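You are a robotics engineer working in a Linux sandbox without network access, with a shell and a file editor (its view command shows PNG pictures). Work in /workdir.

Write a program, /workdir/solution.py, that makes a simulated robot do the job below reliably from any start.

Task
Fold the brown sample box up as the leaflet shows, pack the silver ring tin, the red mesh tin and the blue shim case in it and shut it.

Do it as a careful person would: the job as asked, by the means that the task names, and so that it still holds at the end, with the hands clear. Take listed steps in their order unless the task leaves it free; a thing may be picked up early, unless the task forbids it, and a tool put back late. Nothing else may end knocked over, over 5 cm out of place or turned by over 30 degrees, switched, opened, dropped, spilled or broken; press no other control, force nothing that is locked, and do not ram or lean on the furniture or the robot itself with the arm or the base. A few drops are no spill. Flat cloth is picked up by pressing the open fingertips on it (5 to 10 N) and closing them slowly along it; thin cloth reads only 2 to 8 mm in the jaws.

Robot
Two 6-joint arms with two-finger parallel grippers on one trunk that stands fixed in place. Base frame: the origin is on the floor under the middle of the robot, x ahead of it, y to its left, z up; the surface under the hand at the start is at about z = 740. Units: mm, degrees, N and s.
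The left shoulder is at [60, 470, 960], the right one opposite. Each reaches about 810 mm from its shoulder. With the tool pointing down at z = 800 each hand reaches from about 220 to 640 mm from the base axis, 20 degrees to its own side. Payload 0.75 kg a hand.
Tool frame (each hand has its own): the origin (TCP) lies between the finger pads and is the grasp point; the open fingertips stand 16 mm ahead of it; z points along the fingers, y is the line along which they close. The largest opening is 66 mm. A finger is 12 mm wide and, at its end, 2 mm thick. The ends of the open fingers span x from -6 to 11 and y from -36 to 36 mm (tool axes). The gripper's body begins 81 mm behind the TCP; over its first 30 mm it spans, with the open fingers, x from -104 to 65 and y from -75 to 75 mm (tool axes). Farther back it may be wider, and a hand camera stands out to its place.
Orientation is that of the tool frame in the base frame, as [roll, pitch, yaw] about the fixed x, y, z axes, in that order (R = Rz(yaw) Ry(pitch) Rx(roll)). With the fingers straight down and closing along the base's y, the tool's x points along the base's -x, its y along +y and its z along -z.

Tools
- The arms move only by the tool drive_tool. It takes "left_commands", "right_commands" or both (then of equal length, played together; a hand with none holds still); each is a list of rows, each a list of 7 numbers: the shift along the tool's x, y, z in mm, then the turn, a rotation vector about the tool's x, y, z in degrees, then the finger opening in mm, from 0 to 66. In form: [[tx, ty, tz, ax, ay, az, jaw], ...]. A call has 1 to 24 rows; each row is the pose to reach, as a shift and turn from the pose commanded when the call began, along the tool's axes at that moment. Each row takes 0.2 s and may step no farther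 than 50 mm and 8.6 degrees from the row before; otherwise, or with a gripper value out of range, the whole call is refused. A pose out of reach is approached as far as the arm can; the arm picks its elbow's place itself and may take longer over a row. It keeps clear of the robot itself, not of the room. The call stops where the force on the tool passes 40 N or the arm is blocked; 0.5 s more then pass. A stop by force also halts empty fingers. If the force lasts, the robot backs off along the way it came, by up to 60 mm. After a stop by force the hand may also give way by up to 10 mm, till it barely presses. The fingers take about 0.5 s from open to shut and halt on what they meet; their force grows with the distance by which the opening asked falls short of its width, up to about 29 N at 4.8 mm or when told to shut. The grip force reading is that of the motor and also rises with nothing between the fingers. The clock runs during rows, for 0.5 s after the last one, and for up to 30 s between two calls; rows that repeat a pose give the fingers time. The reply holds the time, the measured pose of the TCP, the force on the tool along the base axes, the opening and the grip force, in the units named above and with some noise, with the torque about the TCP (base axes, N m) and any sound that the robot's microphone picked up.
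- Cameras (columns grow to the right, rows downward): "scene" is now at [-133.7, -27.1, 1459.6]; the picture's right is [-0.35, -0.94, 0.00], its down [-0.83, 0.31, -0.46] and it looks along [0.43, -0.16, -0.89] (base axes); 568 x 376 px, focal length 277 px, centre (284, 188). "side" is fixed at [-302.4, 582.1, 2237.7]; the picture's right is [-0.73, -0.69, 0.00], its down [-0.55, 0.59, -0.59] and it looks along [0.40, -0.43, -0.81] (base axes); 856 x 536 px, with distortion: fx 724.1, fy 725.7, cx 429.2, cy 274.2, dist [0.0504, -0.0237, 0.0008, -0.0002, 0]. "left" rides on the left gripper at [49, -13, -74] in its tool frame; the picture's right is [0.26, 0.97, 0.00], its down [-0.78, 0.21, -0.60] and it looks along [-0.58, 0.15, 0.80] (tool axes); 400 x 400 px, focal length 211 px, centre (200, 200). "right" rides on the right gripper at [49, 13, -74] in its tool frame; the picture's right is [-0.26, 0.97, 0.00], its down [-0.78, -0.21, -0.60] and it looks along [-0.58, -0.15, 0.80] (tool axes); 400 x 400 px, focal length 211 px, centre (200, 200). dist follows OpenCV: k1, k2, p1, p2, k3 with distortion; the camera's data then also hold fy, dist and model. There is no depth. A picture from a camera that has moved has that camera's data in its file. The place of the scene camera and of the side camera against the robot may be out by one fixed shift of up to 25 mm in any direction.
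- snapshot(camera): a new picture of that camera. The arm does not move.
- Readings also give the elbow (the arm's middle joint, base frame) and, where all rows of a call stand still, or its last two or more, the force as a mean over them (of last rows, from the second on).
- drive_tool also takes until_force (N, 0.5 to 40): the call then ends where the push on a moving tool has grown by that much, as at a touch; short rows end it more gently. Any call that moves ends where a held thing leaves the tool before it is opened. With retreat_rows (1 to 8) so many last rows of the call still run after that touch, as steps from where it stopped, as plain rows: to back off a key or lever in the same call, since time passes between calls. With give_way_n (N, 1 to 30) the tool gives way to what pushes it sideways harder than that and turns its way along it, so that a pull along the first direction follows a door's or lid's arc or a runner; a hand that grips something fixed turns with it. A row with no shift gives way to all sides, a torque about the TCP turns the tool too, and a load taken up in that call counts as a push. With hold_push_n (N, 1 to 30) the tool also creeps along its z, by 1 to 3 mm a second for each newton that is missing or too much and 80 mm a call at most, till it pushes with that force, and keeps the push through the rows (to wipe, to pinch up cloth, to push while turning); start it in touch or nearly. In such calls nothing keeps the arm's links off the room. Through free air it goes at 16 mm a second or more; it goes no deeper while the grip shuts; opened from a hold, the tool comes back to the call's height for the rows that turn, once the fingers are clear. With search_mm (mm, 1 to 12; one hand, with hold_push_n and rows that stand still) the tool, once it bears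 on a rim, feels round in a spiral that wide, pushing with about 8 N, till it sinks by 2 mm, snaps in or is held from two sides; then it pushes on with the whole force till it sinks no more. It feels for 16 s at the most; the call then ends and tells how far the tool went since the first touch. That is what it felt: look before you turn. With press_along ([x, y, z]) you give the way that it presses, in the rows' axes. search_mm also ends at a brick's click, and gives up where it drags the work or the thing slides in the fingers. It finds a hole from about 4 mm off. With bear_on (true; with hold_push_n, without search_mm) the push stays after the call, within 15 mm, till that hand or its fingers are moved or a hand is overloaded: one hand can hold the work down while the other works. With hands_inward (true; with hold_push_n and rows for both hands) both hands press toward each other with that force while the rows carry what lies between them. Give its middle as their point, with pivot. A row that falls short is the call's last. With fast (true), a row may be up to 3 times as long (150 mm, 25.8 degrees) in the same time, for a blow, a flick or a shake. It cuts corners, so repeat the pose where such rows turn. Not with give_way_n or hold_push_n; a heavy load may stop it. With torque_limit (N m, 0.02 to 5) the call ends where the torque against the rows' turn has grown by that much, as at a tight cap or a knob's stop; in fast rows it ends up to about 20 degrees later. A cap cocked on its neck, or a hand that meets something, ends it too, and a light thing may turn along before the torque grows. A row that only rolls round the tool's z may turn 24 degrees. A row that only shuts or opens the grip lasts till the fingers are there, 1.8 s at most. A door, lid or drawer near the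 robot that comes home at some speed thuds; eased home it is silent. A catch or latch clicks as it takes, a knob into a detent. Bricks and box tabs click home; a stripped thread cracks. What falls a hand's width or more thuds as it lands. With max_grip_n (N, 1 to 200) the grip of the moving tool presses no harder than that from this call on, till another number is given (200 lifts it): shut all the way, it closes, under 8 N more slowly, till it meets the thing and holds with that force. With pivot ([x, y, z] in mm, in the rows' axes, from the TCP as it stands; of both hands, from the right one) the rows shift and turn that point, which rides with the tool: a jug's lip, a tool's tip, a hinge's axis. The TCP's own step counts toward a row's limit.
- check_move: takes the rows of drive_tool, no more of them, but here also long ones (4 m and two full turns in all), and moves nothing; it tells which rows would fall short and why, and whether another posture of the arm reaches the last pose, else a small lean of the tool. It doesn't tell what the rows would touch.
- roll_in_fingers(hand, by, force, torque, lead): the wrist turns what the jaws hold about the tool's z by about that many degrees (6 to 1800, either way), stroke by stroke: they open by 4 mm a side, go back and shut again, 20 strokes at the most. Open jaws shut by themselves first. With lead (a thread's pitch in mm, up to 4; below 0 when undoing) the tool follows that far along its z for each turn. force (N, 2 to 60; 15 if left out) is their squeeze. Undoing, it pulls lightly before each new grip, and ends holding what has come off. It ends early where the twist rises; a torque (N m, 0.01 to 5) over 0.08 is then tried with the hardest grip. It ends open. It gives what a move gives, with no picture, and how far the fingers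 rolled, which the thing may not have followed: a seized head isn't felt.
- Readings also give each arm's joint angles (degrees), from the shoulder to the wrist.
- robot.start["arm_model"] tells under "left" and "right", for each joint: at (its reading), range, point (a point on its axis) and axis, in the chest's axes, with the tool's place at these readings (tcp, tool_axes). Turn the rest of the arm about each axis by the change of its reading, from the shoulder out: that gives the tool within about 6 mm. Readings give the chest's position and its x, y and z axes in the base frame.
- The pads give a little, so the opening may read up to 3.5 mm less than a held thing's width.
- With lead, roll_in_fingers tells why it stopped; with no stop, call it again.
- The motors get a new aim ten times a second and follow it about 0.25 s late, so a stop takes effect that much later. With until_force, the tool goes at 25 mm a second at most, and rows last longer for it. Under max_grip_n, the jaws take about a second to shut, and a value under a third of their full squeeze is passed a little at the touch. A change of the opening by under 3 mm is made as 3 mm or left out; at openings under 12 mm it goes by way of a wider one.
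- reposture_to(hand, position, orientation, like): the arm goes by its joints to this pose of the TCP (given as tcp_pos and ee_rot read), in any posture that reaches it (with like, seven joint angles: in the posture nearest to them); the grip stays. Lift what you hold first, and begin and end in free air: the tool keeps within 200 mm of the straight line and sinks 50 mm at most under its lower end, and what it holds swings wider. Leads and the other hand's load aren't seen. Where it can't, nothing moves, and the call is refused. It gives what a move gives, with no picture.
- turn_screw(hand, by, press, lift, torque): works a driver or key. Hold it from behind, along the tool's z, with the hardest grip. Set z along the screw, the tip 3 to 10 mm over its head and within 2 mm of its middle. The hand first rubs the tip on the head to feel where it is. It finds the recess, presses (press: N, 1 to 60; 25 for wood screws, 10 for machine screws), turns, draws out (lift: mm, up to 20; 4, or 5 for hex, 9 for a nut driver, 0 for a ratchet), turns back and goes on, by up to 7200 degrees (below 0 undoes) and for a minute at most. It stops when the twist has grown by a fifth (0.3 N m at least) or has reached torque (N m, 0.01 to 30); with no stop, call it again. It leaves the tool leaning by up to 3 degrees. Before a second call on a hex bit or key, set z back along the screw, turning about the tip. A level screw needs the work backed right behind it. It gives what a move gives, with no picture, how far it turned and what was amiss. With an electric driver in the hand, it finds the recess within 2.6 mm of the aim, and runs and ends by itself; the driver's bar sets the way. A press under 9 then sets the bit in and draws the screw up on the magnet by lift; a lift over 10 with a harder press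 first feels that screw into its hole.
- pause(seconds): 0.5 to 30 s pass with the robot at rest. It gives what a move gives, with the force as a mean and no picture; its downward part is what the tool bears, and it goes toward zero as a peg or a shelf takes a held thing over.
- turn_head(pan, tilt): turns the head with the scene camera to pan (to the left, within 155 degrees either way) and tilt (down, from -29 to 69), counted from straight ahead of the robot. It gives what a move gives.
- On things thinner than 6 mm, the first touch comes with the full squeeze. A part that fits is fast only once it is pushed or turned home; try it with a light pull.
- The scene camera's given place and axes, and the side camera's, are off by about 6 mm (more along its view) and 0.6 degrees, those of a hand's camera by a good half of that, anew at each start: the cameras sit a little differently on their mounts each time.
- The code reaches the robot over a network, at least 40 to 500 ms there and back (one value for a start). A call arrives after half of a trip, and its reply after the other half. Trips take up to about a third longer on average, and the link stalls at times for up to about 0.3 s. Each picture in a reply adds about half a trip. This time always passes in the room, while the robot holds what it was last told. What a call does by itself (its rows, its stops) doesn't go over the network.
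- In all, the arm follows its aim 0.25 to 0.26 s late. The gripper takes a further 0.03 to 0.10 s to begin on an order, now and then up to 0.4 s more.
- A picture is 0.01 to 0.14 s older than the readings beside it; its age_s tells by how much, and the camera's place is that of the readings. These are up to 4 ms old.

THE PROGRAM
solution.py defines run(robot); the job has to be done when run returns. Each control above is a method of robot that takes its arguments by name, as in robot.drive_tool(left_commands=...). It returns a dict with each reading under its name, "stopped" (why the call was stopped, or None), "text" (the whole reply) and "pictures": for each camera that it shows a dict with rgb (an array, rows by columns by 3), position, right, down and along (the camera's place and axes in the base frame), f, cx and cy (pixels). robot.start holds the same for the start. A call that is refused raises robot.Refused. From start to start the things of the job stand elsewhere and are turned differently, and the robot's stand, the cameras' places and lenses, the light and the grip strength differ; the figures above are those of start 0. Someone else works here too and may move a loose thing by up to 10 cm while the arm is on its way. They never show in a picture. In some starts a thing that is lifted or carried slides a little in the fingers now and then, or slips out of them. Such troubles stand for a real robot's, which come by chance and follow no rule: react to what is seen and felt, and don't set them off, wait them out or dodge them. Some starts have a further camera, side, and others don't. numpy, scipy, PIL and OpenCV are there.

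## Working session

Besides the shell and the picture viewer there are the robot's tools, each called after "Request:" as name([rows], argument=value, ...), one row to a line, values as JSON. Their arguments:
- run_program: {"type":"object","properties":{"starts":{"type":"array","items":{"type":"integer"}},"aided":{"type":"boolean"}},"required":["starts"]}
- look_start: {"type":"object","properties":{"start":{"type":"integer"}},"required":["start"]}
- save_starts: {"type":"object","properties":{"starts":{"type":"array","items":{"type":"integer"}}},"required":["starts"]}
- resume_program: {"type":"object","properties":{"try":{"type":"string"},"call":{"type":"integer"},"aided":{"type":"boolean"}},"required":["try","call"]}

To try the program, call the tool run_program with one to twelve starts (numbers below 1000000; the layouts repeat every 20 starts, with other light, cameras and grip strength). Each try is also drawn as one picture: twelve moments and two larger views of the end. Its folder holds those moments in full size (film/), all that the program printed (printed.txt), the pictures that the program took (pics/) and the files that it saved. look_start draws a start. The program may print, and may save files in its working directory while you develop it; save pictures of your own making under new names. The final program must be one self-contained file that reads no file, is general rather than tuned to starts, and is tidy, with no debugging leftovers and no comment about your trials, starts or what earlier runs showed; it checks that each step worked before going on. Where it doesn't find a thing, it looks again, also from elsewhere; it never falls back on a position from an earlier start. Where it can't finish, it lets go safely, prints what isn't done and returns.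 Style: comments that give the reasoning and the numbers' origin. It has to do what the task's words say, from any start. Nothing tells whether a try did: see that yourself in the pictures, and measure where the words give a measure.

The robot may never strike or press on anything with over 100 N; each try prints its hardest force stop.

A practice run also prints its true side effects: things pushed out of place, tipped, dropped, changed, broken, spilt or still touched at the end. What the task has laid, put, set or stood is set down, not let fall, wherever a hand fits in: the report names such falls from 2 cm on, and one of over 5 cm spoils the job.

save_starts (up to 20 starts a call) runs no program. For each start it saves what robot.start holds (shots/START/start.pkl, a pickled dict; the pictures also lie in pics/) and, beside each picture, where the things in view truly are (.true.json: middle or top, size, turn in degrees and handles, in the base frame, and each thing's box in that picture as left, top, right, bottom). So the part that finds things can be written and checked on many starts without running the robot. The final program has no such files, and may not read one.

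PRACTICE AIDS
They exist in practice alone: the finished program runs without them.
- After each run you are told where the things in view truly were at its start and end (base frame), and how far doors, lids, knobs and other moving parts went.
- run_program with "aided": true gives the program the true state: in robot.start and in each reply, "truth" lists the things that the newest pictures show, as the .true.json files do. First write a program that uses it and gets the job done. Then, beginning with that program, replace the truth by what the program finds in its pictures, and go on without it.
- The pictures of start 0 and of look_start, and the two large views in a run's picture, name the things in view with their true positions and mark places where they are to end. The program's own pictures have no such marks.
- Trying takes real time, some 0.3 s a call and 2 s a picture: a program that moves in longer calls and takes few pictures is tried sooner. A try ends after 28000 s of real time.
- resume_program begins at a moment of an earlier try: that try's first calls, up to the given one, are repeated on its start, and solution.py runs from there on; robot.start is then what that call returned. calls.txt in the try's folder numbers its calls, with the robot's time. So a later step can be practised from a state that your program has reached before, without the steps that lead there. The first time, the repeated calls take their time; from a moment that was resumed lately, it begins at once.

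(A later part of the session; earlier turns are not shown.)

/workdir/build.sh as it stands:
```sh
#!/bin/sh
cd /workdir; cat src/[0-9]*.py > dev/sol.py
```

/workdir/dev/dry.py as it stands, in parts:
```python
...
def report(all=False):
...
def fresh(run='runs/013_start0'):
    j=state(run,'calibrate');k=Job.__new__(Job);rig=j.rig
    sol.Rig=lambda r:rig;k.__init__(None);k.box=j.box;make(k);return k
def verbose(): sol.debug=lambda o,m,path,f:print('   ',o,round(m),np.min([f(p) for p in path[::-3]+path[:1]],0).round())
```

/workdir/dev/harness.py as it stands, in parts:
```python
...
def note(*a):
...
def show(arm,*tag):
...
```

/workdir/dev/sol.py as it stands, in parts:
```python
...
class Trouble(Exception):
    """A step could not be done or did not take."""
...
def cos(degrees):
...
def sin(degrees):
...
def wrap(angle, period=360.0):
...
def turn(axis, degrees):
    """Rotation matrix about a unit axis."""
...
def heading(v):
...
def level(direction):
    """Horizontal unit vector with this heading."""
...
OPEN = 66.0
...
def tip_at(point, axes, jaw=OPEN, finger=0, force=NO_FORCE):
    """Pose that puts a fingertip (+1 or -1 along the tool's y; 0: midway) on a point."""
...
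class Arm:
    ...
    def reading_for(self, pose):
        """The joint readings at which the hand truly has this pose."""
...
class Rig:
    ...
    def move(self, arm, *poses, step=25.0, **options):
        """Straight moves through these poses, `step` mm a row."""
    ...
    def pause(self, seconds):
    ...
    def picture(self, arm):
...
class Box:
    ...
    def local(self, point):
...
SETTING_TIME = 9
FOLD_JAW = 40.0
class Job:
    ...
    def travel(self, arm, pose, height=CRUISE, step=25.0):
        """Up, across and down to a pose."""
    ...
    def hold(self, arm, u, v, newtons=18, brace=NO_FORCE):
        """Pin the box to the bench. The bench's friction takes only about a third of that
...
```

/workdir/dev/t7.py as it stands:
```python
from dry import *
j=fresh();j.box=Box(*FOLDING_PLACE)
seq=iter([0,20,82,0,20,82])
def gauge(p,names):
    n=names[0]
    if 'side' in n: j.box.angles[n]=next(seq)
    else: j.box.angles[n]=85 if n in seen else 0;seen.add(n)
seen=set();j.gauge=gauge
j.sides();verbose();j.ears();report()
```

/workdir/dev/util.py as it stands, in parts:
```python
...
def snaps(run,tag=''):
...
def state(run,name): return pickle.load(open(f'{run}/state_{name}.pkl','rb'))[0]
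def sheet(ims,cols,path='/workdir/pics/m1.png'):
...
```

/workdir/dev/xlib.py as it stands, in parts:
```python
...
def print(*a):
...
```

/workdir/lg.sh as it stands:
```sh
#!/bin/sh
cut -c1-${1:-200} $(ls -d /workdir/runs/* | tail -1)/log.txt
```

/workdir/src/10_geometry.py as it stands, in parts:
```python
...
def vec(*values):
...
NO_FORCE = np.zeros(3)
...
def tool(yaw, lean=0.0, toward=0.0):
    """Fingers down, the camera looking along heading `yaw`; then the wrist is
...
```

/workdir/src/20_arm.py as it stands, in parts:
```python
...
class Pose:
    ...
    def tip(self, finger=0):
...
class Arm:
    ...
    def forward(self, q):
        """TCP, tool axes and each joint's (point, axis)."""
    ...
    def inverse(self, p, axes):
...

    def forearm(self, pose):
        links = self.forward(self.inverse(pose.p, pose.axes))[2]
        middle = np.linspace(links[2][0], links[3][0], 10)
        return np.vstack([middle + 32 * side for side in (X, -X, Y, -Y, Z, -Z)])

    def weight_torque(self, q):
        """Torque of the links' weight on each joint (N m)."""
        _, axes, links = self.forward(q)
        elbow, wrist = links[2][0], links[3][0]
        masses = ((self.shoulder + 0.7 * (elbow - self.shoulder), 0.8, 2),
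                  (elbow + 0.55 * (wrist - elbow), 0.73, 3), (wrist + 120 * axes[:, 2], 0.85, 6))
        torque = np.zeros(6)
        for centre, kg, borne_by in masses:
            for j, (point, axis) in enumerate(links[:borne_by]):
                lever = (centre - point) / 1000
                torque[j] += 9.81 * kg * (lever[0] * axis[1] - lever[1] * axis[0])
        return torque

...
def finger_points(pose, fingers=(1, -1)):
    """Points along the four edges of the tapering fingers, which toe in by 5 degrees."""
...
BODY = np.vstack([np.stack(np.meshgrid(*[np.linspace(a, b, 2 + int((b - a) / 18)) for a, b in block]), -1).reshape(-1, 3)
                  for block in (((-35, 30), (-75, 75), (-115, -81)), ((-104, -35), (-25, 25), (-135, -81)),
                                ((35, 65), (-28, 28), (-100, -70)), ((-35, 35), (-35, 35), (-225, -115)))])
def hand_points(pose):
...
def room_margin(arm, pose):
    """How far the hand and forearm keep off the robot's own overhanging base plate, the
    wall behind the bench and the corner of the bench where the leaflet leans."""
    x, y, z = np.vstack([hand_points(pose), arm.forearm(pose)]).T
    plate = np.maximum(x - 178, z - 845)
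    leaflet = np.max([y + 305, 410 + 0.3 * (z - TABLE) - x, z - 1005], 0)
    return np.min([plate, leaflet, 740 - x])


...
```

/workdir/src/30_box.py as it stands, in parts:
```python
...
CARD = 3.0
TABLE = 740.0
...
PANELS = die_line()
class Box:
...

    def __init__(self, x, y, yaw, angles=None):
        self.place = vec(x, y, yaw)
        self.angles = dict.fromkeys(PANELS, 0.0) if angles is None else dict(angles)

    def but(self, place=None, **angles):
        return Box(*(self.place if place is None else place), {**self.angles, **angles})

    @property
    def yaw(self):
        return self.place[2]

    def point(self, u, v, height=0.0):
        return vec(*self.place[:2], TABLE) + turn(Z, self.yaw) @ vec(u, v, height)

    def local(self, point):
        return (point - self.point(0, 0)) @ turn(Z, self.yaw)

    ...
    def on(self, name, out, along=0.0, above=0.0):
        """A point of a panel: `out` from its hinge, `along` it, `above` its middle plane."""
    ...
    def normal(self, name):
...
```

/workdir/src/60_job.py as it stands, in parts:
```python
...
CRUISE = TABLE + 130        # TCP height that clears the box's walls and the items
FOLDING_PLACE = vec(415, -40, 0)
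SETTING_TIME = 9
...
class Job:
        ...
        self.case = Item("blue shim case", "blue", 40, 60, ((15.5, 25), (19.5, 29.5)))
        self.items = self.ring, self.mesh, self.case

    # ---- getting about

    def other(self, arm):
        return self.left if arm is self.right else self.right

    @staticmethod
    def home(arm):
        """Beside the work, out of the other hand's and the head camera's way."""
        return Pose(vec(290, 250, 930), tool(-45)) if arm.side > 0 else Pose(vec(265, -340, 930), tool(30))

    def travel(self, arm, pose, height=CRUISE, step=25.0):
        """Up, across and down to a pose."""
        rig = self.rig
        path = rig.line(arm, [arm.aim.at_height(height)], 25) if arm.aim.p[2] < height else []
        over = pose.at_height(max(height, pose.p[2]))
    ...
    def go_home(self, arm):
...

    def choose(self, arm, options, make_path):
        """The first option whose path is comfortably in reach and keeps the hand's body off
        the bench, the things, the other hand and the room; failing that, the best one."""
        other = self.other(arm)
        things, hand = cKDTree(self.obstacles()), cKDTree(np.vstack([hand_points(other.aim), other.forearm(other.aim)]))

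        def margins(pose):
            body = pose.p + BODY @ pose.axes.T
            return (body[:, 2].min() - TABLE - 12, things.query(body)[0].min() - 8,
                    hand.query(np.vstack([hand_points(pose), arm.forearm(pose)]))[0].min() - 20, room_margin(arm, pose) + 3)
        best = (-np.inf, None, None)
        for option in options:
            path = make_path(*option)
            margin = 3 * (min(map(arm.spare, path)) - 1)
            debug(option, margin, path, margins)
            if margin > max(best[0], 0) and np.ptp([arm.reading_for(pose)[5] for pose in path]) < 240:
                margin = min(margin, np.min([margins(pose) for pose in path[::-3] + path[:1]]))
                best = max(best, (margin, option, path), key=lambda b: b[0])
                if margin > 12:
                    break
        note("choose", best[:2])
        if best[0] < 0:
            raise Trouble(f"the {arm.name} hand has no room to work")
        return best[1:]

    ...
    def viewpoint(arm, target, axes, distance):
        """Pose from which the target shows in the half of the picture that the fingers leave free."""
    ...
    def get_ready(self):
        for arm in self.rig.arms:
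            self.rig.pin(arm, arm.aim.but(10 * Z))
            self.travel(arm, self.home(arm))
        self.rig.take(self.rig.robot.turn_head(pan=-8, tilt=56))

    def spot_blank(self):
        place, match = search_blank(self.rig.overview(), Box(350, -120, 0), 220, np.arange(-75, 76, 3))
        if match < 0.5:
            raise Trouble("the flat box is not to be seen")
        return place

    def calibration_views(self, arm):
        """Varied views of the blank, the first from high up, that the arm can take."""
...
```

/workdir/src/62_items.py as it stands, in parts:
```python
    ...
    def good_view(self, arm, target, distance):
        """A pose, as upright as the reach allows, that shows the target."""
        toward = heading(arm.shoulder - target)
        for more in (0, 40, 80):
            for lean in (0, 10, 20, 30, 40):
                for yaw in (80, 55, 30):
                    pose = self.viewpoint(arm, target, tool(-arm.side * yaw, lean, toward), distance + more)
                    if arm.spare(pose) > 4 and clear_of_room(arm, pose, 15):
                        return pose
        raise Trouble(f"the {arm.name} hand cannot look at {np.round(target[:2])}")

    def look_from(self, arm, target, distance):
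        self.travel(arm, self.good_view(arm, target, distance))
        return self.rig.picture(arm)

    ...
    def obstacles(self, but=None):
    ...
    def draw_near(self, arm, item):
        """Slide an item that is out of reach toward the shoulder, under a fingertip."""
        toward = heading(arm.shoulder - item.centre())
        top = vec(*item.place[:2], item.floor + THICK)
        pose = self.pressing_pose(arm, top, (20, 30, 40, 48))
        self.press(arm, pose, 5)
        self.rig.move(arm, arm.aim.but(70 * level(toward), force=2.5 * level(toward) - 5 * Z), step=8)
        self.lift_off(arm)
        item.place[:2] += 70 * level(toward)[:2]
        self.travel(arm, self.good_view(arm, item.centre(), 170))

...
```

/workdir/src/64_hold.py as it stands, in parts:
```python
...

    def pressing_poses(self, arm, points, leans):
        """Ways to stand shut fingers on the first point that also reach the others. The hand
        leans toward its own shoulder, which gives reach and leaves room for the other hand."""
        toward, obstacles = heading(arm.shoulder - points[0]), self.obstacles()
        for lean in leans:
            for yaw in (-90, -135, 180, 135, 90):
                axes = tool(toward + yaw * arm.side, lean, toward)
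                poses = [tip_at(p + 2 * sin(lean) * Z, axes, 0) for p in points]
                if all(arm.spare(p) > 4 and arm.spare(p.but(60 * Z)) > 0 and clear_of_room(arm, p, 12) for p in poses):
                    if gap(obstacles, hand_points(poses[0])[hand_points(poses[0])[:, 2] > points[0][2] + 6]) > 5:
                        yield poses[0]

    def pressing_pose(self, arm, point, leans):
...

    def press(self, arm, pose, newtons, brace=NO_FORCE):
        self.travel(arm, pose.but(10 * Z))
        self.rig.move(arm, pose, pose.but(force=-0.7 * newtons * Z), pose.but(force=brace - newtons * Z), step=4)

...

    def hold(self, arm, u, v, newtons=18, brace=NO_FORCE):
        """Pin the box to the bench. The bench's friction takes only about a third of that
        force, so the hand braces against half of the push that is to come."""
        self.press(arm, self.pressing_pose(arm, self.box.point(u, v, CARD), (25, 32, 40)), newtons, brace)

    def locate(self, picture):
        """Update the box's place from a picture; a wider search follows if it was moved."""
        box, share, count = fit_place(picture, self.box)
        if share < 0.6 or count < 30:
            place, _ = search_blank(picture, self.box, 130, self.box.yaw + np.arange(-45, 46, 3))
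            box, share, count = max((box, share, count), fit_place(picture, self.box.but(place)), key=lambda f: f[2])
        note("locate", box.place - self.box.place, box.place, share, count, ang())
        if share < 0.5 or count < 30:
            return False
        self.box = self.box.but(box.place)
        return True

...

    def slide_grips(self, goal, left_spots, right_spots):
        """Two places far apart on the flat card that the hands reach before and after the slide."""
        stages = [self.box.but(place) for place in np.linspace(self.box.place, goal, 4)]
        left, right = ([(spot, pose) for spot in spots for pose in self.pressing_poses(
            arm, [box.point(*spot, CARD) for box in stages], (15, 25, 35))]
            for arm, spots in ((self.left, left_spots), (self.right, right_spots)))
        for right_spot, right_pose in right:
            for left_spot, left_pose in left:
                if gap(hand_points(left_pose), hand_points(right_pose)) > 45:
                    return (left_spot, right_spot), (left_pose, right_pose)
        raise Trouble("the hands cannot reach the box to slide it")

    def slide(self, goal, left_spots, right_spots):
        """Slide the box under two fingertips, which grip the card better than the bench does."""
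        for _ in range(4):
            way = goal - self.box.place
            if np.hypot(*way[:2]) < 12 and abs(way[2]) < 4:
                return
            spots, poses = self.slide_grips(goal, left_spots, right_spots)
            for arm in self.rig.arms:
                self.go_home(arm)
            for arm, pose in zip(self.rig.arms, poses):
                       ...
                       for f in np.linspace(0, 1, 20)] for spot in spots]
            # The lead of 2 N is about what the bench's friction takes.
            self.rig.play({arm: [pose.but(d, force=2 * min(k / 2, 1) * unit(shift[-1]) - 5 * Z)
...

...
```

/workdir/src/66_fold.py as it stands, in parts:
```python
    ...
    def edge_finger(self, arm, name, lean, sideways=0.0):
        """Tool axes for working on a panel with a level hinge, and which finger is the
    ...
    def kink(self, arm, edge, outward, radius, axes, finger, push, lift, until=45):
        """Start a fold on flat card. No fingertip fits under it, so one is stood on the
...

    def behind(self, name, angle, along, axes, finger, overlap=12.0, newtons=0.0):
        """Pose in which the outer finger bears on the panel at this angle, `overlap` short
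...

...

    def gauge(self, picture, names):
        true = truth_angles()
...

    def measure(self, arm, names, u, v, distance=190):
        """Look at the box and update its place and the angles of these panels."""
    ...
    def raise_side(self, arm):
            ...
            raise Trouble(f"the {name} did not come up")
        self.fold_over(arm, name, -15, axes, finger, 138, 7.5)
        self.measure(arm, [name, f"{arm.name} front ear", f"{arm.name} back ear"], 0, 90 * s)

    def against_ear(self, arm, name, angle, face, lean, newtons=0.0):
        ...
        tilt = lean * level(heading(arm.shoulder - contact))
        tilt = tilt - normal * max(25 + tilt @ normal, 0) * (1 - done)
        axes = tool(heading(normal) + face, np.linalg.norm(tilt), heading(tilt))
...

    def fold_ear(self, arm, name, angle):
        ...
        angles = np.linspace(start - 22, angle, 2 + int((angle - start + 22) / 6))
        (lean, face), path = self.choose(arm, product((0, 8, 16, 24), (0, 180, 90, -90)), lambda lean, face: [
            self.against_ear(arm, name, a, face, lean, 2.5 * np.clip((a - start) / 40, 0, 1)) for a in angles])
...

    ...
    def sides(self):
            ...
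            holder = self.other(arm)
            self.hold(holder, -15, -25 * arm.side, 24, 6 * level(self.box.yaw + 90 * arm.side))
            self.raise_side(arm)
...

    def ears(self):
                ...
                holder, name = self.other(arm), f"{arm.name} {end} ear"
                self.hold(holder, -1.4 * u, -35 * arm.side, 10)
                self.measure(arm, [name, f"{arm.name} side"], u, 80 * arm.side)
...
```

```bash
cd /workdir && sed -i 's/product((0, 8, 16, 24), (0, 180, 90, -90))/product((0, 8, 16, 24, 32, 40), (0, 180, 90, -90))/' src/66_fold.py && cat >> dev/dry.py <<'E'
def verbose():
    def dbg(o,m,path,f):
        arm=sys._getframe(1).f_locals['arm'];q=np.array([arm.reading_for(p) for p in path])
        print('   ',o,round(m),np.min([f(p) for p in path[::-3]+path[:1]],0).round(),q.min(0)[1:].round(),q.max(0)[1:].round())
    sol.debug=dbg
E
./build.sh; time python3 dev/t7.py | grep -v ", -90)\|, 90)"
```

```text
    (0, 0) 20 [54. 46.  7. 29.] [  33.   64.  -38.   16. -104.] [ 52. 108.  28.  66.  94.]
    (0, 180) -22 [44. 55.  9.  3.] [  33.   63.  -39.   14. -167.] [ 52. 110.  30.  66. 174.]
    (8, 0) 20 [50. 44. 23. 29.] [  32.   76.  -41.   16. -104.] [ 46. 110.  23.  52.  99.]
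choose (np.float64(19.533290582710357), (8, 0))
    (0, 0) 4 [54. 46.  9. 29.] [  26.   86.  -34.   10. -108.] [ 40. 123.  54.  57.  99.]
    (0, 180) 0 [44. 55. 12.  3.] [  26.   86.  -38.    9. -165.] [ 40. 124.  57.  57. 159.]
    (8, 0) 3 [50. 44. 25. 28.] [  25.   95.  -27.   10. -118.] [ 36. 124.  59.  44.  99.]
    (8, 180) -5 [41. 53. 26.  5.] [  25.   95.  -31.    9. -169.] [ 36. 125.  62.  44. 164.]
    (16, 0) 1 [45. 41. 42. 27.] [  25.  103.  -21.    9. -137.] [ 33. 128.  76.  31. 100.]
    (16, 180) -16 [36. 50. 43.  8.] [  25.  103.  -24.    8. -172.] [ 33. 128.  79.  32. 170.]
    (24, 0) -16 [39. 36. 59. 22.] [  24.  110.  -28.    5. -172.] [ 31. 132. 118.  18. 102.]
    (24, 180) -28 [31. 45. 60.  9.] [  24.  110.  -32.    5. -176.] [ 31. 132. 122.  19. 176.]
    (32, 0) -98 [33. 31. 77. 15.] [  24.  116. -178.    3. -178.] [ 30. 136. 182.  22. 179.]
    (32, 180) -97 [24. 40. 77.  4.] [  24.  116. -178.    4.  -56.] [ 30. 136. 181.  23.  25.]
    (40, 0) -98 [21. 25. 93.  7.] [  26.  122. -178.   14. -177.] [ 30. 140. 182.  31. 178.]
    (40, 180) -98 [ 5. 34. 93. -2.] [  26.  122. -178.   14.  -49.] [ 31. 140. 182.  32.  90.]
choose (np.float64(3.7866270995397056), (0, 0))
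    (0, 0) -77 [54. 48. 40. 95.] [  51.   11.  -23.   39. -181.] [ 80.  71.   2. 100. 174.]
    (0, 180) -77 [44. 55. 42. 92.] [  50.   11.  -24.   38. -135.] [ 81.  73.   2. 100.  -1.]
    (8, 0) -77 [ 49.  46.  42. 102.] [  50.   11.  -24.   35. -181.] [ 81.  74.   2.  94. 174.]
    (8, 180) -77 [40. 48. 42. 99.] [  49.   11.  -25.   34. -138.] [81. 76.  2. 94. -1.]
    (16, 0) -77 [ 44.  44.  42. 115.] [  49.   11.  -29.   31. -181.] [ 80.  76.   2.  88. 174.]
    (16, 180) -77 [ 35.  37.  42. 107.] [  48.   11.  -29.   30. -143.] [80. 78.  2. 88. -1.]
    (24, 0) -41 [ 37.  35.  43. 145.] [  48.   37.  -37.   26. -181.] [ 67.  78.   2.  70. 174.]
    (24, 180) -7 [ 28.  26.  42. 115.] [  48.   35.  -37.   25. -149.] [68. 80.  2. 71. -1.]
    (32, 0) -41 [ 27.  22.  44. 152.] [  47.   50.  -50.   17. -181.] [ 61.  83.   2.  58. 174.]
    (32, 180) 15 [ 20.  14.  44. 123.] [  46.   49.  -51.   16. -153.] [62. 85.  2. 59. -1.]
choose (np.float64(14.329676600548847), (32, 180))
    (0, 0) -78 [54. 48. 38. 19.] [  44.   11.    2.   37. -179.] [ 80.  86.  31. 104. 175.]
    (0, 180) -78 [44. 55. 40. -5.] [43. 11.  2. 36. -4.] [ 80.  87.  32. 104. 120.]
    (8, 0) -35 [49. 46. 39. 25.] [  42.   40.    2.   32. -179.] [ 65.  89.  33.  84. 176.]
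    (8, 180) 0 [40. 48. 38. -2.] [42. 37.  2. 31. -4.] [ 67.  90.  33.  85. 123.]
    (16, 0) -35 [44. 42. 37. 26.] [  41.   53.    2.   26. -179.] [ 59.  91.  38.  73. 176.]
    (16, 180) 22 [35. 37. 37.  1.] [41. 51.  2. 25. -4.] [ 60.  93.  38.  73. 128.]
    (24, 0) -35 [37. 33. 36. 17.] [  40.   62.    2.   21. -179.] [ 54.  94.  49.  63. 176.]
    (24, 180) 32 [28. 25. 35.  4.] [40. 61.  2. 20. -4.] [ 55.  95.  50.  64. 137.]
    (32, 0) -35 [27. 18. 36.  7.] [  40.   70.    1.   12. -179.] [ 52.  97.  71.  55. 176.]
    (32, 180) 7 [20. 12. 35.  3.] [39. 69.  1. 11. -4.] [ 52.  99.  72.  56. 146.]
    (40, 0) -95 [11.  5. 37. -8.] [  39.   76.  -18.    4. -178.] [ 50. 103. 181.  49. 181.]
    (40, 180) -79 [  7.  -2.  35. -11.] [ 39.  76. -15.   4. -32.] [ 51. 105. 175.  49.  16.]
spare, hand-hand, body-things, body-table, room
hold>press l                                                           [  8. 255.  16.  60.  30.]
raise_side:right side>kink>travel r                                    [ 33.  58. 907.  40. -10.]
raise_side:right side>kink r                                           [ 31.  99. 897.  29. -10.]
raise_side:right side>fold_over:right side>travel r                    [ 32. 122.  83.  37. -10.]
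raise_side:right side>fold_over:right side r                           [31. 55. 59. 37.  0.]
let_go>lift_off l                                                      [  8. 236.  16.  60.  30.]
hold>press r                                                           [  5. 230.  16.  60.  30.]
let_go>lift_off r                                                      [  5. 209.  16.  60.  30.]
fold_ear:right front ear r                                             [ 2. 29. 54. 66. 20.]
fold_ear:right back ear r                                              [ 4. 27. 22. 37.  0.]
real	0m9.039s
user	0m9.179s
sys	0m0.053s
```

```bash
cd /workdir && sed -i 's/product((0, 8, 16, 24, 32, 40), (0, 180, 90, -90))/product((0, 8, 16, 24, 32), (0, 180))/; s/max(25 + tilt @ normal, 0)/max((24 if face else 17) + tilt @ normal, 0)/' src/66_fold.py && ./build.sh; sed -i 's/verbose();//' dev/t7.py; python3 dev/t7.py | grep "choose\|ear"
```

```text
choose (np.float64(22.194221323570616), (8, 0))
choose (np.float64(24.123897023732653), (8, 0))
choose (np.float64(14.329676600548847), (32, 180))
choose (np.float64(5.743177368890599), (24, 180))
fold_ear:right back ear>travel r                                       [13. 69. 42. 51.  0.]
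fold_ear:right back ear r                                              [13. 55. 33. 42.  0.]
```

Request:
resume_program(try="runs/022_start0", call=156, aided=true)

```text
start 0: the program ran to its end; ended at 645 s after 61 calls; force stops 0; side effects: none; picture: runs/023_start0/film.png
truly, at the start (base frame, mm): brown sample box middle [336.0, -141.0, 741.0], turned -76.0 degrees; silver ring tin middle [269.0, 116.0, 749.0], turned -93.0 degrees; brown sample box inside top [338.0, -141.0, 743.0], turned -76.0 degrees; red mesh tin middle [301.0, -361.0, 749.0], turned -104.0 degrees; blue shim case middle [430.0, 79.0, 749.0], turned -66.0 degrees; brown sample box left back ear middle [398.0, -10.0, 741.0], turned to 0.0 degrees (shut 90.0, open 0.0); brown sample box left side middle [310.0, -31.0, 741.0], turned to 0.0 degrees (shut 90.0, open 0.0); brown sample box left lid wing middle [486.0, 1.0, 741.0], turned to 0.0 degrees (shut 90.0, open 0.0); brown sample box left front ear middle [220.0, -53.0, 741.0], turned to -0.0 degrees (shut 90.0, open 0.0); brown sample box back wall middle [425.0, -120.0, 741.0], turned to -0.0 degrees (shut 90.0, open 0.0); brown sample box right side middle [363.0, -251.0, 741.0], turned to 0.0 degrees (shut 90.0, open 0.0); brown sample box right back ear middle [450.0, -230.0, 741.0], turned to 0.0 degrees (shut 90.0, open 0.0); brown sample box lid middle [508.0, -100.0, 741.0], turned to -0.0 degrees (shut 90.0, open 0.0); brown sample box right front ear middle [272.0, -273.0, 741.0], turned to -0.0 degrees (shut 90.0, open 0.0); brown sample box front wall middle [248.0, -162.0, 741.0], turned to -0.0 degrees (shut 90.0, open 0.0); brown sample box wall top middle [224.0, -168.0, 741.0],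 turned to -0.0 degrees (shut 90.0, open 0.0)
truly, at the end (base frame, mm): brown sample box middle [414.0, -46.0, 742.0], turned -88.0 degrees; silver ring tin middle [255.0, 152.0, 749.0], turned -48.0 degrees; brown sample box inside top [416.0, -46.0, 743.0], turned -88.0 degrees; red mesh tin middle [301.0, -361.0, 749.0], turned -104.0 degrees; blue shim case middle [345.0, 144.0, 749.0], turned -91.0 degrees; brown sample box left front ear middle [345.0, 23.0, 770.0], turned to 88.3 degrees (shut 90.0, open 0.0); brown sample box right front ear middle [347.0, -119.0, 769.0], turned to 83.2 degrees (shut 90.0, open 0.0); brown sample box left side middle [411.0, 51.0, 762.0], turned to 74.0 degrees (shut 90.0, open 0.0); brown sample box right side middle [417.0, -143.0, 762.0], turned to 75.6 degrees (shut 90.0, open 0.0); brown sample box left back ear middle [480.0, 30.0, 769.0], turned to 84.3 degrees (shut 90.0, open 0.0); brown sample box inner wall middle [274.0, -50.0, 742.0], turned to -0.0 degrees (shut 90.0, open 0.0); brown sample box wall top middle [298.0, -50.0, 742.0], turned to 0.1 degrees (shut 90.0, open 0.0); brown sample box front wall middle [323.0, -49.0, 742.0], turned to 0.0 degrees (shut 90.0, open 0.0); brown sample box right back ear middle [484.0, -117.0, 768.0], turned to 84.3 degrees (shut 90.0, open 0.0); brown sample box left lid wing middle [590.0, 63.0, 742.0], turned to 0.0 degrees (shut 90.0, open 0.0); sample box leaflet middle [605.0, -536.0, 873.0], turned -99.0 degrees
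truly, parts that move: brown sample box left back ear turns from 90 (shut) to 0 (open) degrees: 0 at the start, -21.9 to 142 on the way, 84.3 at the end; brown sample box left side turns from 90 (shut) to 0 (open) degrees: 0 at the start, 0 to 143.8 on the way, 74 at the end; brown sample box left lid wing turns from 90 (shut) to 0 (open) degrees: 0 at the start, 0 to 0 on the way, 0 at the end; brown sample box left front ear turns from 90 (shut) to 0 (open) degrees: -0 at the start, -21.9 to 148.8 on the way, 88.3 at the end; brown sample box back wall turns from 90 (shut) to 0 (open) degrees: -0 at the start, -0.4 to -0 on the way, -0 at the end; brown sample box right side turns from 90 (shut) to 0 (open) degrees: 0 at the start, 0 to 143.4 on the way, 75.6 at the end; brown sample box right back ear turns from 90 (shut) to 0 (open) degrees: 0 at the start, -20.8 to 142.7 on the way, 84.3 at the end; brown sample box lid turns from 90 (shut) to 0 (open) degrees: -0 at the start, -0 to -0 on the way, 0 at the end
```

```bash
cd /workdir && ./lg.sh
```

```text
[160] locate [ 0.4  1.9 -0.1] [415.6 -45.    3. ] 0.96 100 T[412, -46, 741] 2 t0 lbe=-9 lfe=-9 ls=85 rbe=-8 rfe=-8? rs=85
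[160] choose (np.float64(21.072214555501617), (8, 0))
[163] ear folded 8 0 138 l tip [-41.5  62.   22.8] err [ 6.8  3.2 -0.2] F [-0.4 -0.8  1.8] jaw 0.0 T[412, -46, 741] 2 t0 lbe=-9 lfe=147 ls=78 rbe=-8 rfe=-8? rs=85
[164] ear held l tip [-41.   62.6  22.5] err [ 7.4  3.8 -0.5] F [-0.2 -0.2  1.2] jaw 0.0 T[412, -46, 741] 2 t0 lbe=-9 lfe=149 ls=78 rbe=-8 rfe=-8? rs=85
[165] ear released l tip [-88.   58.1  59.2] err [-1.2  1.  -2.3] F [-0.9  1.3 -4.6] jaw 0.0 T[412, -46, 741] 2 t0 lbe=-9 lfe=88 ls=77 rbe=-8 rfe=-8? rs=85
[167] locate [ 0.1 -0.1  0. ] [415.7 -45.2   3. ] 0.98 114 T[412, -46, 741] 2 t0 lbe=-9 lfe=88 ls=77 rbe=-8 rfe=-8? rs=85
[175] locate [ 0.4  0.4 -0.2] [416.1 -44.8   2.8] 0.94 168 T[413, -46, 741] 2 t0 lbe=-9 lfe=88 ls=77 rbe=-8 rfe=-8 rs=85
[175] choose (np.float64(24.234853602531622), (8, 0))
[178] ear folded 8 0 138 r tip [-43.6 -62.1  23.6] err [ 4.4 -2.7  0.6] F [-3.9 -2.9  2.9] jaw 0.0 T[413, -46, 741] 2 t0 lbe=-9 lfe=88? ls=77 rbe=-8 rfe=139 rs=75
[179] ear held r tip [-42.5 -62.4  23.1] err [ 5.5 -3.1  0.1] F [-2.7 -1.3  2.6] jaw 0.0 T[413, -46, 741] 2 t0 lbe=-9 lfe=88? ls=77 rbe=-8 rfe=140 rs=75
[180] ear released r tip [-87.1 -57.3  61. ] err [-0.7 -0.2 -0.5] F [-0.5 -1.4 -4.1] jaw 0.0 T[413, -46, 741] 2 t0 lbe=-9 lfe=88 ls=77 rbe=-8? rfe=83 rs=75
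[182] locate [-0.2 -0.2 -0. ] [415.9 -45.    2.8] 0.97 142 T[413, -46, 741] 2 t0 lbe=-9 lfe=88 ls=77 rbe=-8 rfe=83 rs=75
[189] locate [2.  0.1 0.1] [418.  -44.9   2.9] 1.0 129 T[414, -46, 742] 2 t0 lbe=-9 lfe=88 ls=77 rbe=-8 rfe=83 rs=75
[189] choose (np.float64(5.212168487719623), (24, 180))
[193] ear folded 24 180 138 l tip [58.  65.3 20.3] err [ 2.2  4.7 -2.7] F [  9.3 -10.7  -3.9] jaw 0.0 T[414, -46, 742] 2 t0 lbe=142 lfe=88 ls=74 rbe=-8? rfe=83 rs=75
[194] ear held l tip [55.5 64.6 21. ] err [-0.3  4.  -2. ] F [ 5.9 -6.6 -2.8] jaw 0.0 T[414, -45, 742] 2 t0 lbe=142 lfe=88 ls=74 rbe=-8? rfe=83 rs=75
[195] ear released l tip [82.6 65.3 58.4] err [-0.6  1.3 -3.1] F [ 1.  -0.3 -3.6] jaw 0.0 T[414, -45, 742] 2 t0 lbe=84 lfe=88 ls=74 rbe=-8? rfe=83 rs=75
[197] locate [0.1 0.4 0.1] [418.  -44.5   3. ] 0.98 138 T[414, -45, 742] 2 t0 lbe=84 lfe=88 ls=74 rbe=-8 rfe=83 rs=75
[205] locate [ 0.1  0.1 -0.2] [418.1 -44.4   2.7] 1.0 139 T[415, -45, 742] 2 t0 lbe=84 lfe=88 ls=74 rbe=-8 rfe=83 rs=75
[205] choose (np.float64(2.4206529650771245), (24, 180))
[209] ear folded 24 180 138 r tip [ 56.2 -66.4  21.3] err [-0.2 -5.1 -1.7] F [ 9.3  6.2 -3.6] jaw 0.0 T[414, -46, 742] 2 t0 lbe=84 lfe=88 ls=74 rbe=143 rfe=83 rs=76
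[210] ear held r tip [ 55.  -65.7  22.1] err [-1.4 -4.3 -0.9] F [ 4.1  2.3 -3.1] jaw 0.0 T[414, -46, 742] 2 t0 lbe=84 lfe=88 ls=74 rbe=142 rfe=83 rs=76
[212] ear released r tip [ 82.5 -65.2  58.3] err [-0.7  0.2 -3.2] F [-0.4  0.7 -4.7] jaw 0.0 T[414, -46, 742] 2 t0 lbe=84? lfe=88 ls=74 rbe=84 rfe=83 rs=76
[214] locate [-0.8 -0.4 -0.6] [417.3 -44.8   2.2] 0.99 136 T[414, -46, 742] 2 t0 lbe=84 lfe=88 ls=74 rbe=84 rfe=83 rs=76
[217] === saved ears call 217 t 644.8 T[414, -46, 742] 2 t0 lbe=84 lfe=88 ls=74 rbe=84 rfe=83 rs=76
```

```bash
cd /workdir
python3 - <<'E'
import sys;sys.path.insert(0,'dev')
from util import *
ims=[r['shot']['rgb'] for r in snaps('runs/023_start0')]
sheet(ims,4)
E
```

```text
(no output)
```

View /workdir/pics/m1.png

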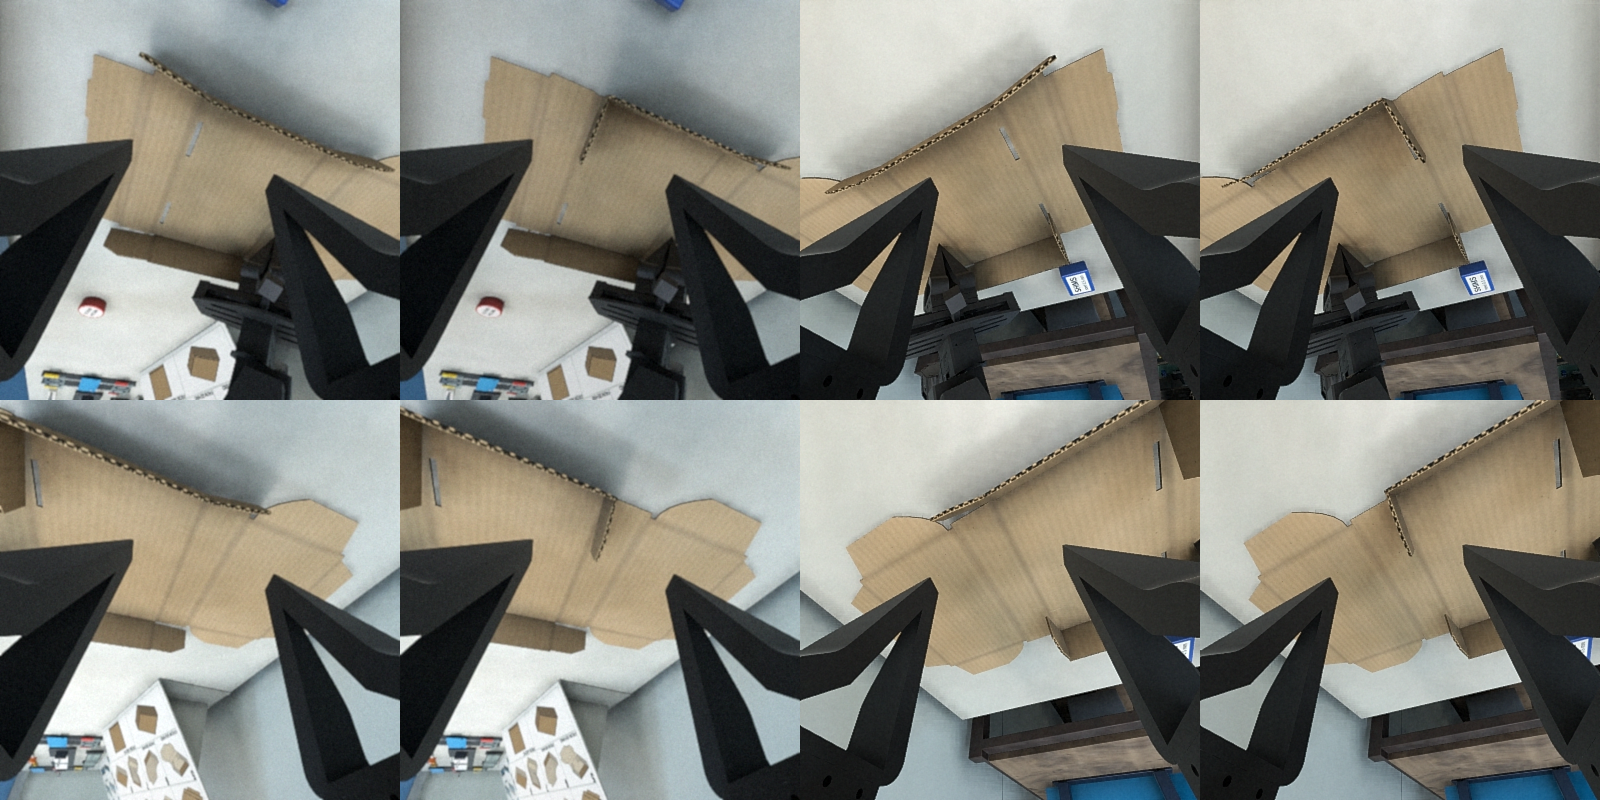

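```bash
cd /workdir && python3 - <<'E'
s=open('src/66_fold.py').read()
a=s.index('    def behind');b=s.index('    def gauge')
s=s[:a]+'''    def behind(self, box, name, along, axes, finger, newtons=0.0, overlap=12.0):
        """Pose in which the outer finger bears on a panel of `box`, `overlap` short of its
        edge: with its face on the edge at first, later with its tip on the card."""
        outward, way = turn(Z, box.yaw) @ PANELS[name].way, box.way(name)
        slope = 85 - np.degrees(np.arcsin(-axes[:, 2] @ outward))
        if wrap(heading([way @ outward, way[2]]) - 120) + 120 < slope:
            way = cos(slope) * outward + sin(slope) * Z
        point = box.on(name, PANELS[name].width, along, -CARD / 2) - overlap * way
        point[2] = max(point[2], TABLE + 3 + 5 * abs(axes[2, 0]))
        return tip_at(point, axes, FOLD_JAW, finger, newtons * box.normal(name))

    def fold_over(self, arm, name, along, axes, finger, *stages):
        """Take a started fold through stages of (crease angles, force on the panel), and hold
        it at the last while the creases set. They spring back by about two fifths."""
        rig, box, before = self.rig, self.box, 0.0
        path = [self.behind(box, name, along, axes, finger)]
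        for angles, newtons in stages:
            path += [self.behind(between, name, along, axes, finger, before + (newtons - before) * min(k / 4, 1))
                     for k, between in enumerate(box.folding(angles), 1)]
            box, before = box.but(**angles), newtons
        outward = turn(Z, box.yaw) @ PANELS[name].way
        self.travel(arm, path[0].but(14 * outward), height=TABLE + 30, step=8)
        rig.move(arm, *path, path[-1], step=8)
        show(arm, "folded")
        rig.pause(SETTING_TIME)
        show(arm, "held")
        folded = {crease: 0.45 * box.angles[crease] for angles, _ in stages for crease in angles}
        back = [self.behind(between, name, along, axes, finger) for between in box.folding(folded, 10)]
        rig.move(arm, *back, back[-1].but(10 * outward + 30 * Z), step=12)
        show(arm, "released")

'''+s[b:]
s=s.replace("self.fold_over(arm, name, -15, axes, finger, 138, 7.5)","self.fold_over(arm, name, -15, axes, finger, ({name: 138}, 7.5))")
s+='''
    def raise_front(self):
        arm, strip = self.right, ["front", "top", "inner"]
        self.hold(self.left, 10, 42, 24, -5 * level(self.box.yaw))
        axes, finger = self.edge_finger(arm, "front", 12)
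        self.measure(arm, strip, -110, -20)
        for _ in range(4):
            flat = self.box.but(front=0, top=0, inner=0)
            self.kink(arm, flat.on("inner", 40.3, -15, -CARD / 2), flat.way("front"), 90, axes, finger, 12, 3.6, 36)
            self.gauge(self.rig.picture(arm), strip)
            if self.box.angles["front"] > 7:
                break
        else:
            raise Trouble("the front wall did not come up")
        self.fold_over(arm, "inner", -15, axes, finger, ({"front": 90}, 4.5), ({"top": 60, "inner": 45}, 10))
        self.measure(arm, strip, -70, -20)

    def over_roll(self, box, axes, finger, gap, newtons):
        """The inner finger's tip on the inner wall, the outer finger `gap` off the front wall."""
        contact = box.on("inner", 30, -15, -CARD / 2)
        jaw = (box.on("front", 40, -15, -CARD / 2) - contact) @ axes[:, 1] * finger + gap
        return tip_at(contact, axes, np.clip(jaw, 14, OPEN), -finger, newtons)

    def lock_front(self):
        rig, arm, box = self.rig, self.right, self.box
        axes, finger = self.edge_finger(arm, "front", 14)
        level_roll = {"front": 90, "top": 55, "inner": 35}
        path = [self.over_roll(between, axes, finger, 8, min(2 * k, 10) * between.normal("inner"))
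                for k, between in enumerate([box] + box.folding(level_roll))]
        for k, between in enumerate(box.but(**level_roll).folding({"top": 90, "inner": 90}, 6), 1):
            axes = self.edge_finger(arm, "front", max(14 - 2 * k, 0))[0]
            path.append(self.over_roll(between, axes, finger, max(8 - 4 * k, -1), 10 * between.normal("inner")[2] * Z))
        self.travel(arm, path[0].but(-15 * box.normal("inner")), step=10)
        for k in range(0, len(path), 2):
            rig.move(arm, *path[k:k + 2], step=6, max_grip_n=200)
            show(arm, "roll", k, path[k].jaw)
        rig.move(arm, *[path[-1].but(jaw=0)] * 4)
        show(arm, "pinched", rig.reply["right_grip_force"])
        rig.move(arm, *[path[-1].but(jaw=24)] * 3, path[-1].but(60 * Z, jaw=24), step=10)
        self.measure(arm, ["front", "top", "inner"], -70, -20)
'''
open('src/66_fold.py','w').write(s)
s=open('src/30_box.py').read()
s=s.replace('''    @property
    def yaw(self):''','''    def folding(self, angles, step=7.0):
        """The box at even steps on the way to these crease angles."""
        count = 1 + int(max(abs(angle - self.angles[name]) for name, angle in angles.items()) / step)
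        return [self.but(**{name: self.angles[name] + (angle - self.angles[name]) * k / count
                            for name, angle in angles.items()}) for k in range(1, count + 1)]

    @property
    def yaw(self):''')
open('src/30_box.py','w').write(s)
E
./build.sh
cat > dev/t10.py <<'E'
from dry import *
j=fresh();k=state('runs/023_start0','ears');j.box=k.box
for a,b in zip(j.items,k.items): a.place=b.place
seq=iter([(0,0,0),(14,0,0),(54,36,27),(90,90,90)])
def gauge(p,names): j.box.angles.update(zip(names,next(seq)))
j.gauge=gauge
j.raise_front();j.lock_front();report(True)
E
python3 dev/t10.py
```

```text
Traceback (most recent call last):
  File "/workdir/dev/t10.py", line 2, in <module>
    j=fresh();k=state('runs/023_start0','ears');j.box=k.box
                ~~~~~^^^^^^^^^^^^^^^^^^^^^^^^^^
  File "/workdir/dev/util.py", line 16, in state
    def state(run,name): return pickle.load(open(f'{run}/state_{name}.pkl','rb'))[0]
                                ~~~~~~~~~~~^^^^^^^^^^^^^^^^^^^^^^^^^^^^^^^^^^^^^^
_pickle.UnpicklingError: NEWOBJ class argument must be a type, not function
```

```bash
cd /workdir && sed -i 's/    sol.Rig=lambda r:rig;k.__init__(None);/    R=sol.Rig;sol.Rig=lambda r:rig;k.__init__(None);sol.Rig=R;/' dev/dry.py && python3 dev/t10.py
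```

```text
spare, hand-hand, body-things, body-table, room
hold>press>travel l                                                    [ 20. 242.  30.  70.  30.]
hold>press l                                                           [ 19. 271.  20.  60.  30.]
measure>look_from>travel r                                             [ 31.   2.  99. 180.  30.]
kink>travel r                                                          [32. 21. 81. 92.  0.]
kink r                                                                 [ 30.  28.  69.  81. -10.]
fold_over:inner>travel r                                               [ 32.  40.  76.  94. -10.]
fold_over:inner r                                                      [25.  1. 73. 94.  0.]
travel r                                                               [ 33.   3.  87. 150.  30.]
 r                                                                     [ 23.   2.  20. 100.  30.]
```

```bash
cd /workdir && python3 - <<'E'
import re
s=open('src/60_job.py').read()
a=s.index('    def choose');b=s.index('    @staticmethod\n    def viewpoint')
s=s[:a]+'''    def choose(self, arm, options, make_path, work=None):
        """The first option whose path is comfortably in reach and keeps the hand's body off the
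        bench, the things, the room and the other hand (where it is, or at the poses of its
        coming `work`); failing that, the best one."""
        other, things = self.other(arm), cKDTree(self.obstacles())
        busy = cKDTree(np.vstack([other.bulk(pose) for pose in work or [other.aim]]))

        def margins(pose):
            body = pose.p + BODY @ pose.axes.T
            return (body[:, 2].min() - TABLE - 12, things.query(body)[0].min() - 8,
                    busy.query(arm.bulk(pose), distance_upper_bound=60)[0].min() - 20, room_margin(arm, pose) + 3)
        best = (0, None, None)
        for option in options:
            path = make_path(*option)
            margin = 3 * (min(map(arm.spare, path)) - 1) if path else 0
            debug(option, margin, path, margins)
            if margin > best[0] and np.ptp([arm.reading_for(pose)[5] for pose in path]) < 240:
                margin = min(margin, np.min([margins(pose) for pose in path[::-3] + path[:1]]))
                best = max(best, (margin, option, path), key=lambda b: b[0])
                if margin > 12:
                    break
        if best[0] < 12: note("choose", sys._getframe(1).f_code.co_name, best[0], str(best[1]).replace("np.float64", ""))
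        if best[2] is None:
            raise Trouble(f"the {arm.name} hand has no room to work")
        return best[1:]

'''+s[b:]
s=s.replace("FOLDING_PLACE = vec(415, -40, 0)","FOLDING_PLACE = vec(400, -38, 0)\nFRONT_PLACE = vec(446, -50, 0)")
open('src/60_job.py','w').write(s)
s=open('src/10_geometry.py').read()
s="import sys\n"+s
open('src/10_geometry.py','w').write(s)
s=open('src/20_arm.py').read()
a=s.index('    def forearm');b=s.index('    def weight_torque')
s=s[:a]+'''    def bulk(self, pose):
        """Points over the hand and the forearm."""
        links = self.forward(self.inverse(pose.p, pose.axes))[2]
        middle = np.linspace(links[2][0], links[3][0], 10)
        return np.vstack([hand_points(pose)] + [middle + 32 * side for side in (X, -X, Y, -Y, Z, -Z)])

'''+s[b:]
s=s.replace("np.vstack([hand_points(pose), arm.forearm(pose)]).T","arm.bulk(pose).T")
open('src/20_arm.py','w').write(s)

s=open('src/62_items.py').read()
a=s.index('        for more in (0, 40, 80):');b=s.index('    def look_from')
s=s[:a]+'''        return self.choose(arm, product((0, 40, 80), (0, 10, 20, 30, 40), (80, 55, 30)), lambda more, lean, yaw: [
            self.viewpoint(arm, target, tool(-arm.side * yaw, lean, toward), distance + more)])[1][0]

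'''+s[b:]
s=s.replace('''        pose = self.pressing_pose(arm, top, (20, 30, 40, 48))
        self.press(arm, pose, 5)
''','''        self.press(arm, self.pressing_pose(arm, [[top]], (20, 30, 40, 48)), 5)
''')
open('src/62_items.py','w').write(s)

s=open('src/64_hold.py').read()
a=s.index('    def pressing_poses');b=s.index('    def press(')
s=s[:a]+'''    def pressing_pose(self, arm, ways, leans, work=None):
        """A pose that stands the shut fingers on the first point of one of these ways and can
        follow it. The hand leans to its own side, which gives reach and room for the other."""
        things = cKDTree(self.obstacles())

        def along(way, lean, aside, yaw):
            toward = heading(arm.shoulder - way[0]) - aside * arm.side
            axes = tool(toward + yaw * arm.side, lean, toward)
            path = [tip_at(point + 2 * sin(lean) * Z, axes, 0) for point in way]
            fingers = finger_points(path[0])
            if things.query(fingers[fingers[:, 2] > way[0][2] + 9])[0].min() > 5:
                return path + [path[-1].but(60 * Z)]
        return self.choose(arm, product(ways, leans, (0, 25, 50), (-90, -135, 180, 135, 90)), along, work)[1][0]

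'''+s[b:]
a=s.index('    def hold(');b=s.index('    def locate')
s=s[:a]+'''    def hold(self, arm, spots, newtons, brace=NO_FORCE, work=None):
        """Pin the box to the bench at one of these spots. The bench's friction takes only about
        a third of that force, so the hand braces against half of the push that is to come."""
        ways = [[self.box.point(*spot, CARD)] for spot in spots]
        self.press(arm, self.pressing_pose(arm, ways, (25, 32, 40), work), newtons, brace)

'''+s[b:]
a=s.index('    def slide_grips');b=s.index('    def slide(')
s=s[:a]+s[b:]
a=s.index('            spots, poses = self.slide_grips');b=s.index('            # The lead of 2 N')
s=s[:a]+'''            for arm in self.rig.arms:
                self.go_home(arm)
            stages = [self.box.but(place) for place in np.linspace(self.box.place, goal, 4)]
            left, right = ([[box.point(*spot, CARD) for box in stages] for spot in spots]
                           for spots in (left_spots, right_spots))
            right = self.pressing_pose(self.right, right, (25, 35))
            poses = self.pressing_pose(self.left, left, (25, 35), [right]), right
            for arm, pose in zip(self.rig.arms, poses):
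                self.press(arm, pose, 5)
            shifts = [[self.box.but(self.box.place + way * f).point(*self.box.local(pose.tip())) - pose.tip()
                       for f in np.linspace(0, 1, 20)] for pose in poses]
'''+s[b:]
s+='''
    def to_front_station(self):
        self.slide(FRONT_PLACE, ((-25, 40), (0, 30)), ((140, -50), (100, -45)))
'''
open('src/64_hold.py','w').write(s)

s=open('src/66_fold.py').read()
s=s.replace("self.hold(holder, -15, -25 * arm.side, 24,","self.hold(holder, [(-15, -25 * arm.side)], 24,")
s=s.replace("self.hold(holder, -1.4 * u, -35 * arm.side, 10)","self.hold(holder, [(-1.4 * u, -35 * arm.side)], 10)")
s=s.replace('''        self.hold(self.left, 10, 42, 24, -5 * level(self.box.yaw))
        axes, finger = self.edge_finger(arm, "front", 12)
''','''        axes, finger = self.edge_finger(arm, "front", 17)
        work = [tip_at(self.box.point(u, -15, h), self.edge_finger(arm, "front", lean)[0])
                for u, h, lean in ((-140, 0, 17), (-60, 80, 17), (-15, 40, 17), (-60, 10, 0), (-60, 80, 0))]
        self.hold(self.left, [(10, 42), (20, 30), (30, 20)], 24, -5 * level(self.box.yaw), work)
''')
open('src/66_fold.py','w').write(s)
E
./build.sh; sed -i 's/^j.raise_front/j.box.place=FRONT_PLACE;j.raise_front/' dev/t10.py; python3 dev/t10.py; python3 dev/t7.py
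```

```text
choose pressing_pose 0 None
choose fold_ear 7.692733379679112 (24, 180)
spare, hand-hand, body-things, body-table, room
raise_side:right side>kink>travel r                                    [ 34.  57. 901.  40.   0.]
raise_side:right side>kink r                                           [ 32.  99. 890.  29.   0.]
raise_side:right side>fold_over:right side>travel r                    [ 33. 122.  83.  37.   0.]
raise_side:right side>fold_over:right side r                           [31. 55. 59. 37.  0.]
fold_ear:right back ear>travel r                                       [ 12. 102.  43.  52.   0.]
fold_ear:right back ear r                                              [11. 56. 33. 42.  0.]Traceback (most recent call last):
  File "/workdir/dev/t10.py", line 7, in <module>
    j.box.place=FRONT_PLACE;j.raise_front();j.lock_front();report(True)
                            ~~~~~~~~~~~~~^^
  File "/workdir/dev/sol.py", line 1356, in raise_front
    self.hold(self.left, [(10, 42), (20, 30), (30, 20)], 24, -5 * level(self.box.yaw), work)
    ~~~~~~~~~^^^^^^^^^^^^^^^^^^^^^^^^^^^^^^^^^^^^^^^^^^^^^^^^^^^^^^^^^^^^^^^^^^^^^^^^^^^^^^^
  File "/workdir/dev/sol.py", line 1153, in hold
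    self.press(arm, self.pressing_pose(arm, ways, (25, 32, 40), work), newtons, brace)
                    ~~~~~~~~~~~~~~~~~~^^^^^^^^^^^^^^^^^^^^^^^^^^^^^^^
  File "/workdir/dev/sol.py", line 1138, in pressing_pose
    return self.choose(arm, product(ways, leans, (0, 25, 50), (-90, -135, 180, 135, 90)), along, work)[1][0]
           ~~~~~~~~~~~^^^^^^^^^^^^^^^^^^^^^^^^^^^^^^^^^^^^^^^^^^^^^^^^^^^^^^^^^^^^^^^^^^^^^^^^^^^^^^^^
  File "/workdir/dev/sol.py", line 881, in choose
    raise Trouble(f"the {arm.name} hand has no room to work")
sol.Trouble: the left hand has no room to work
```

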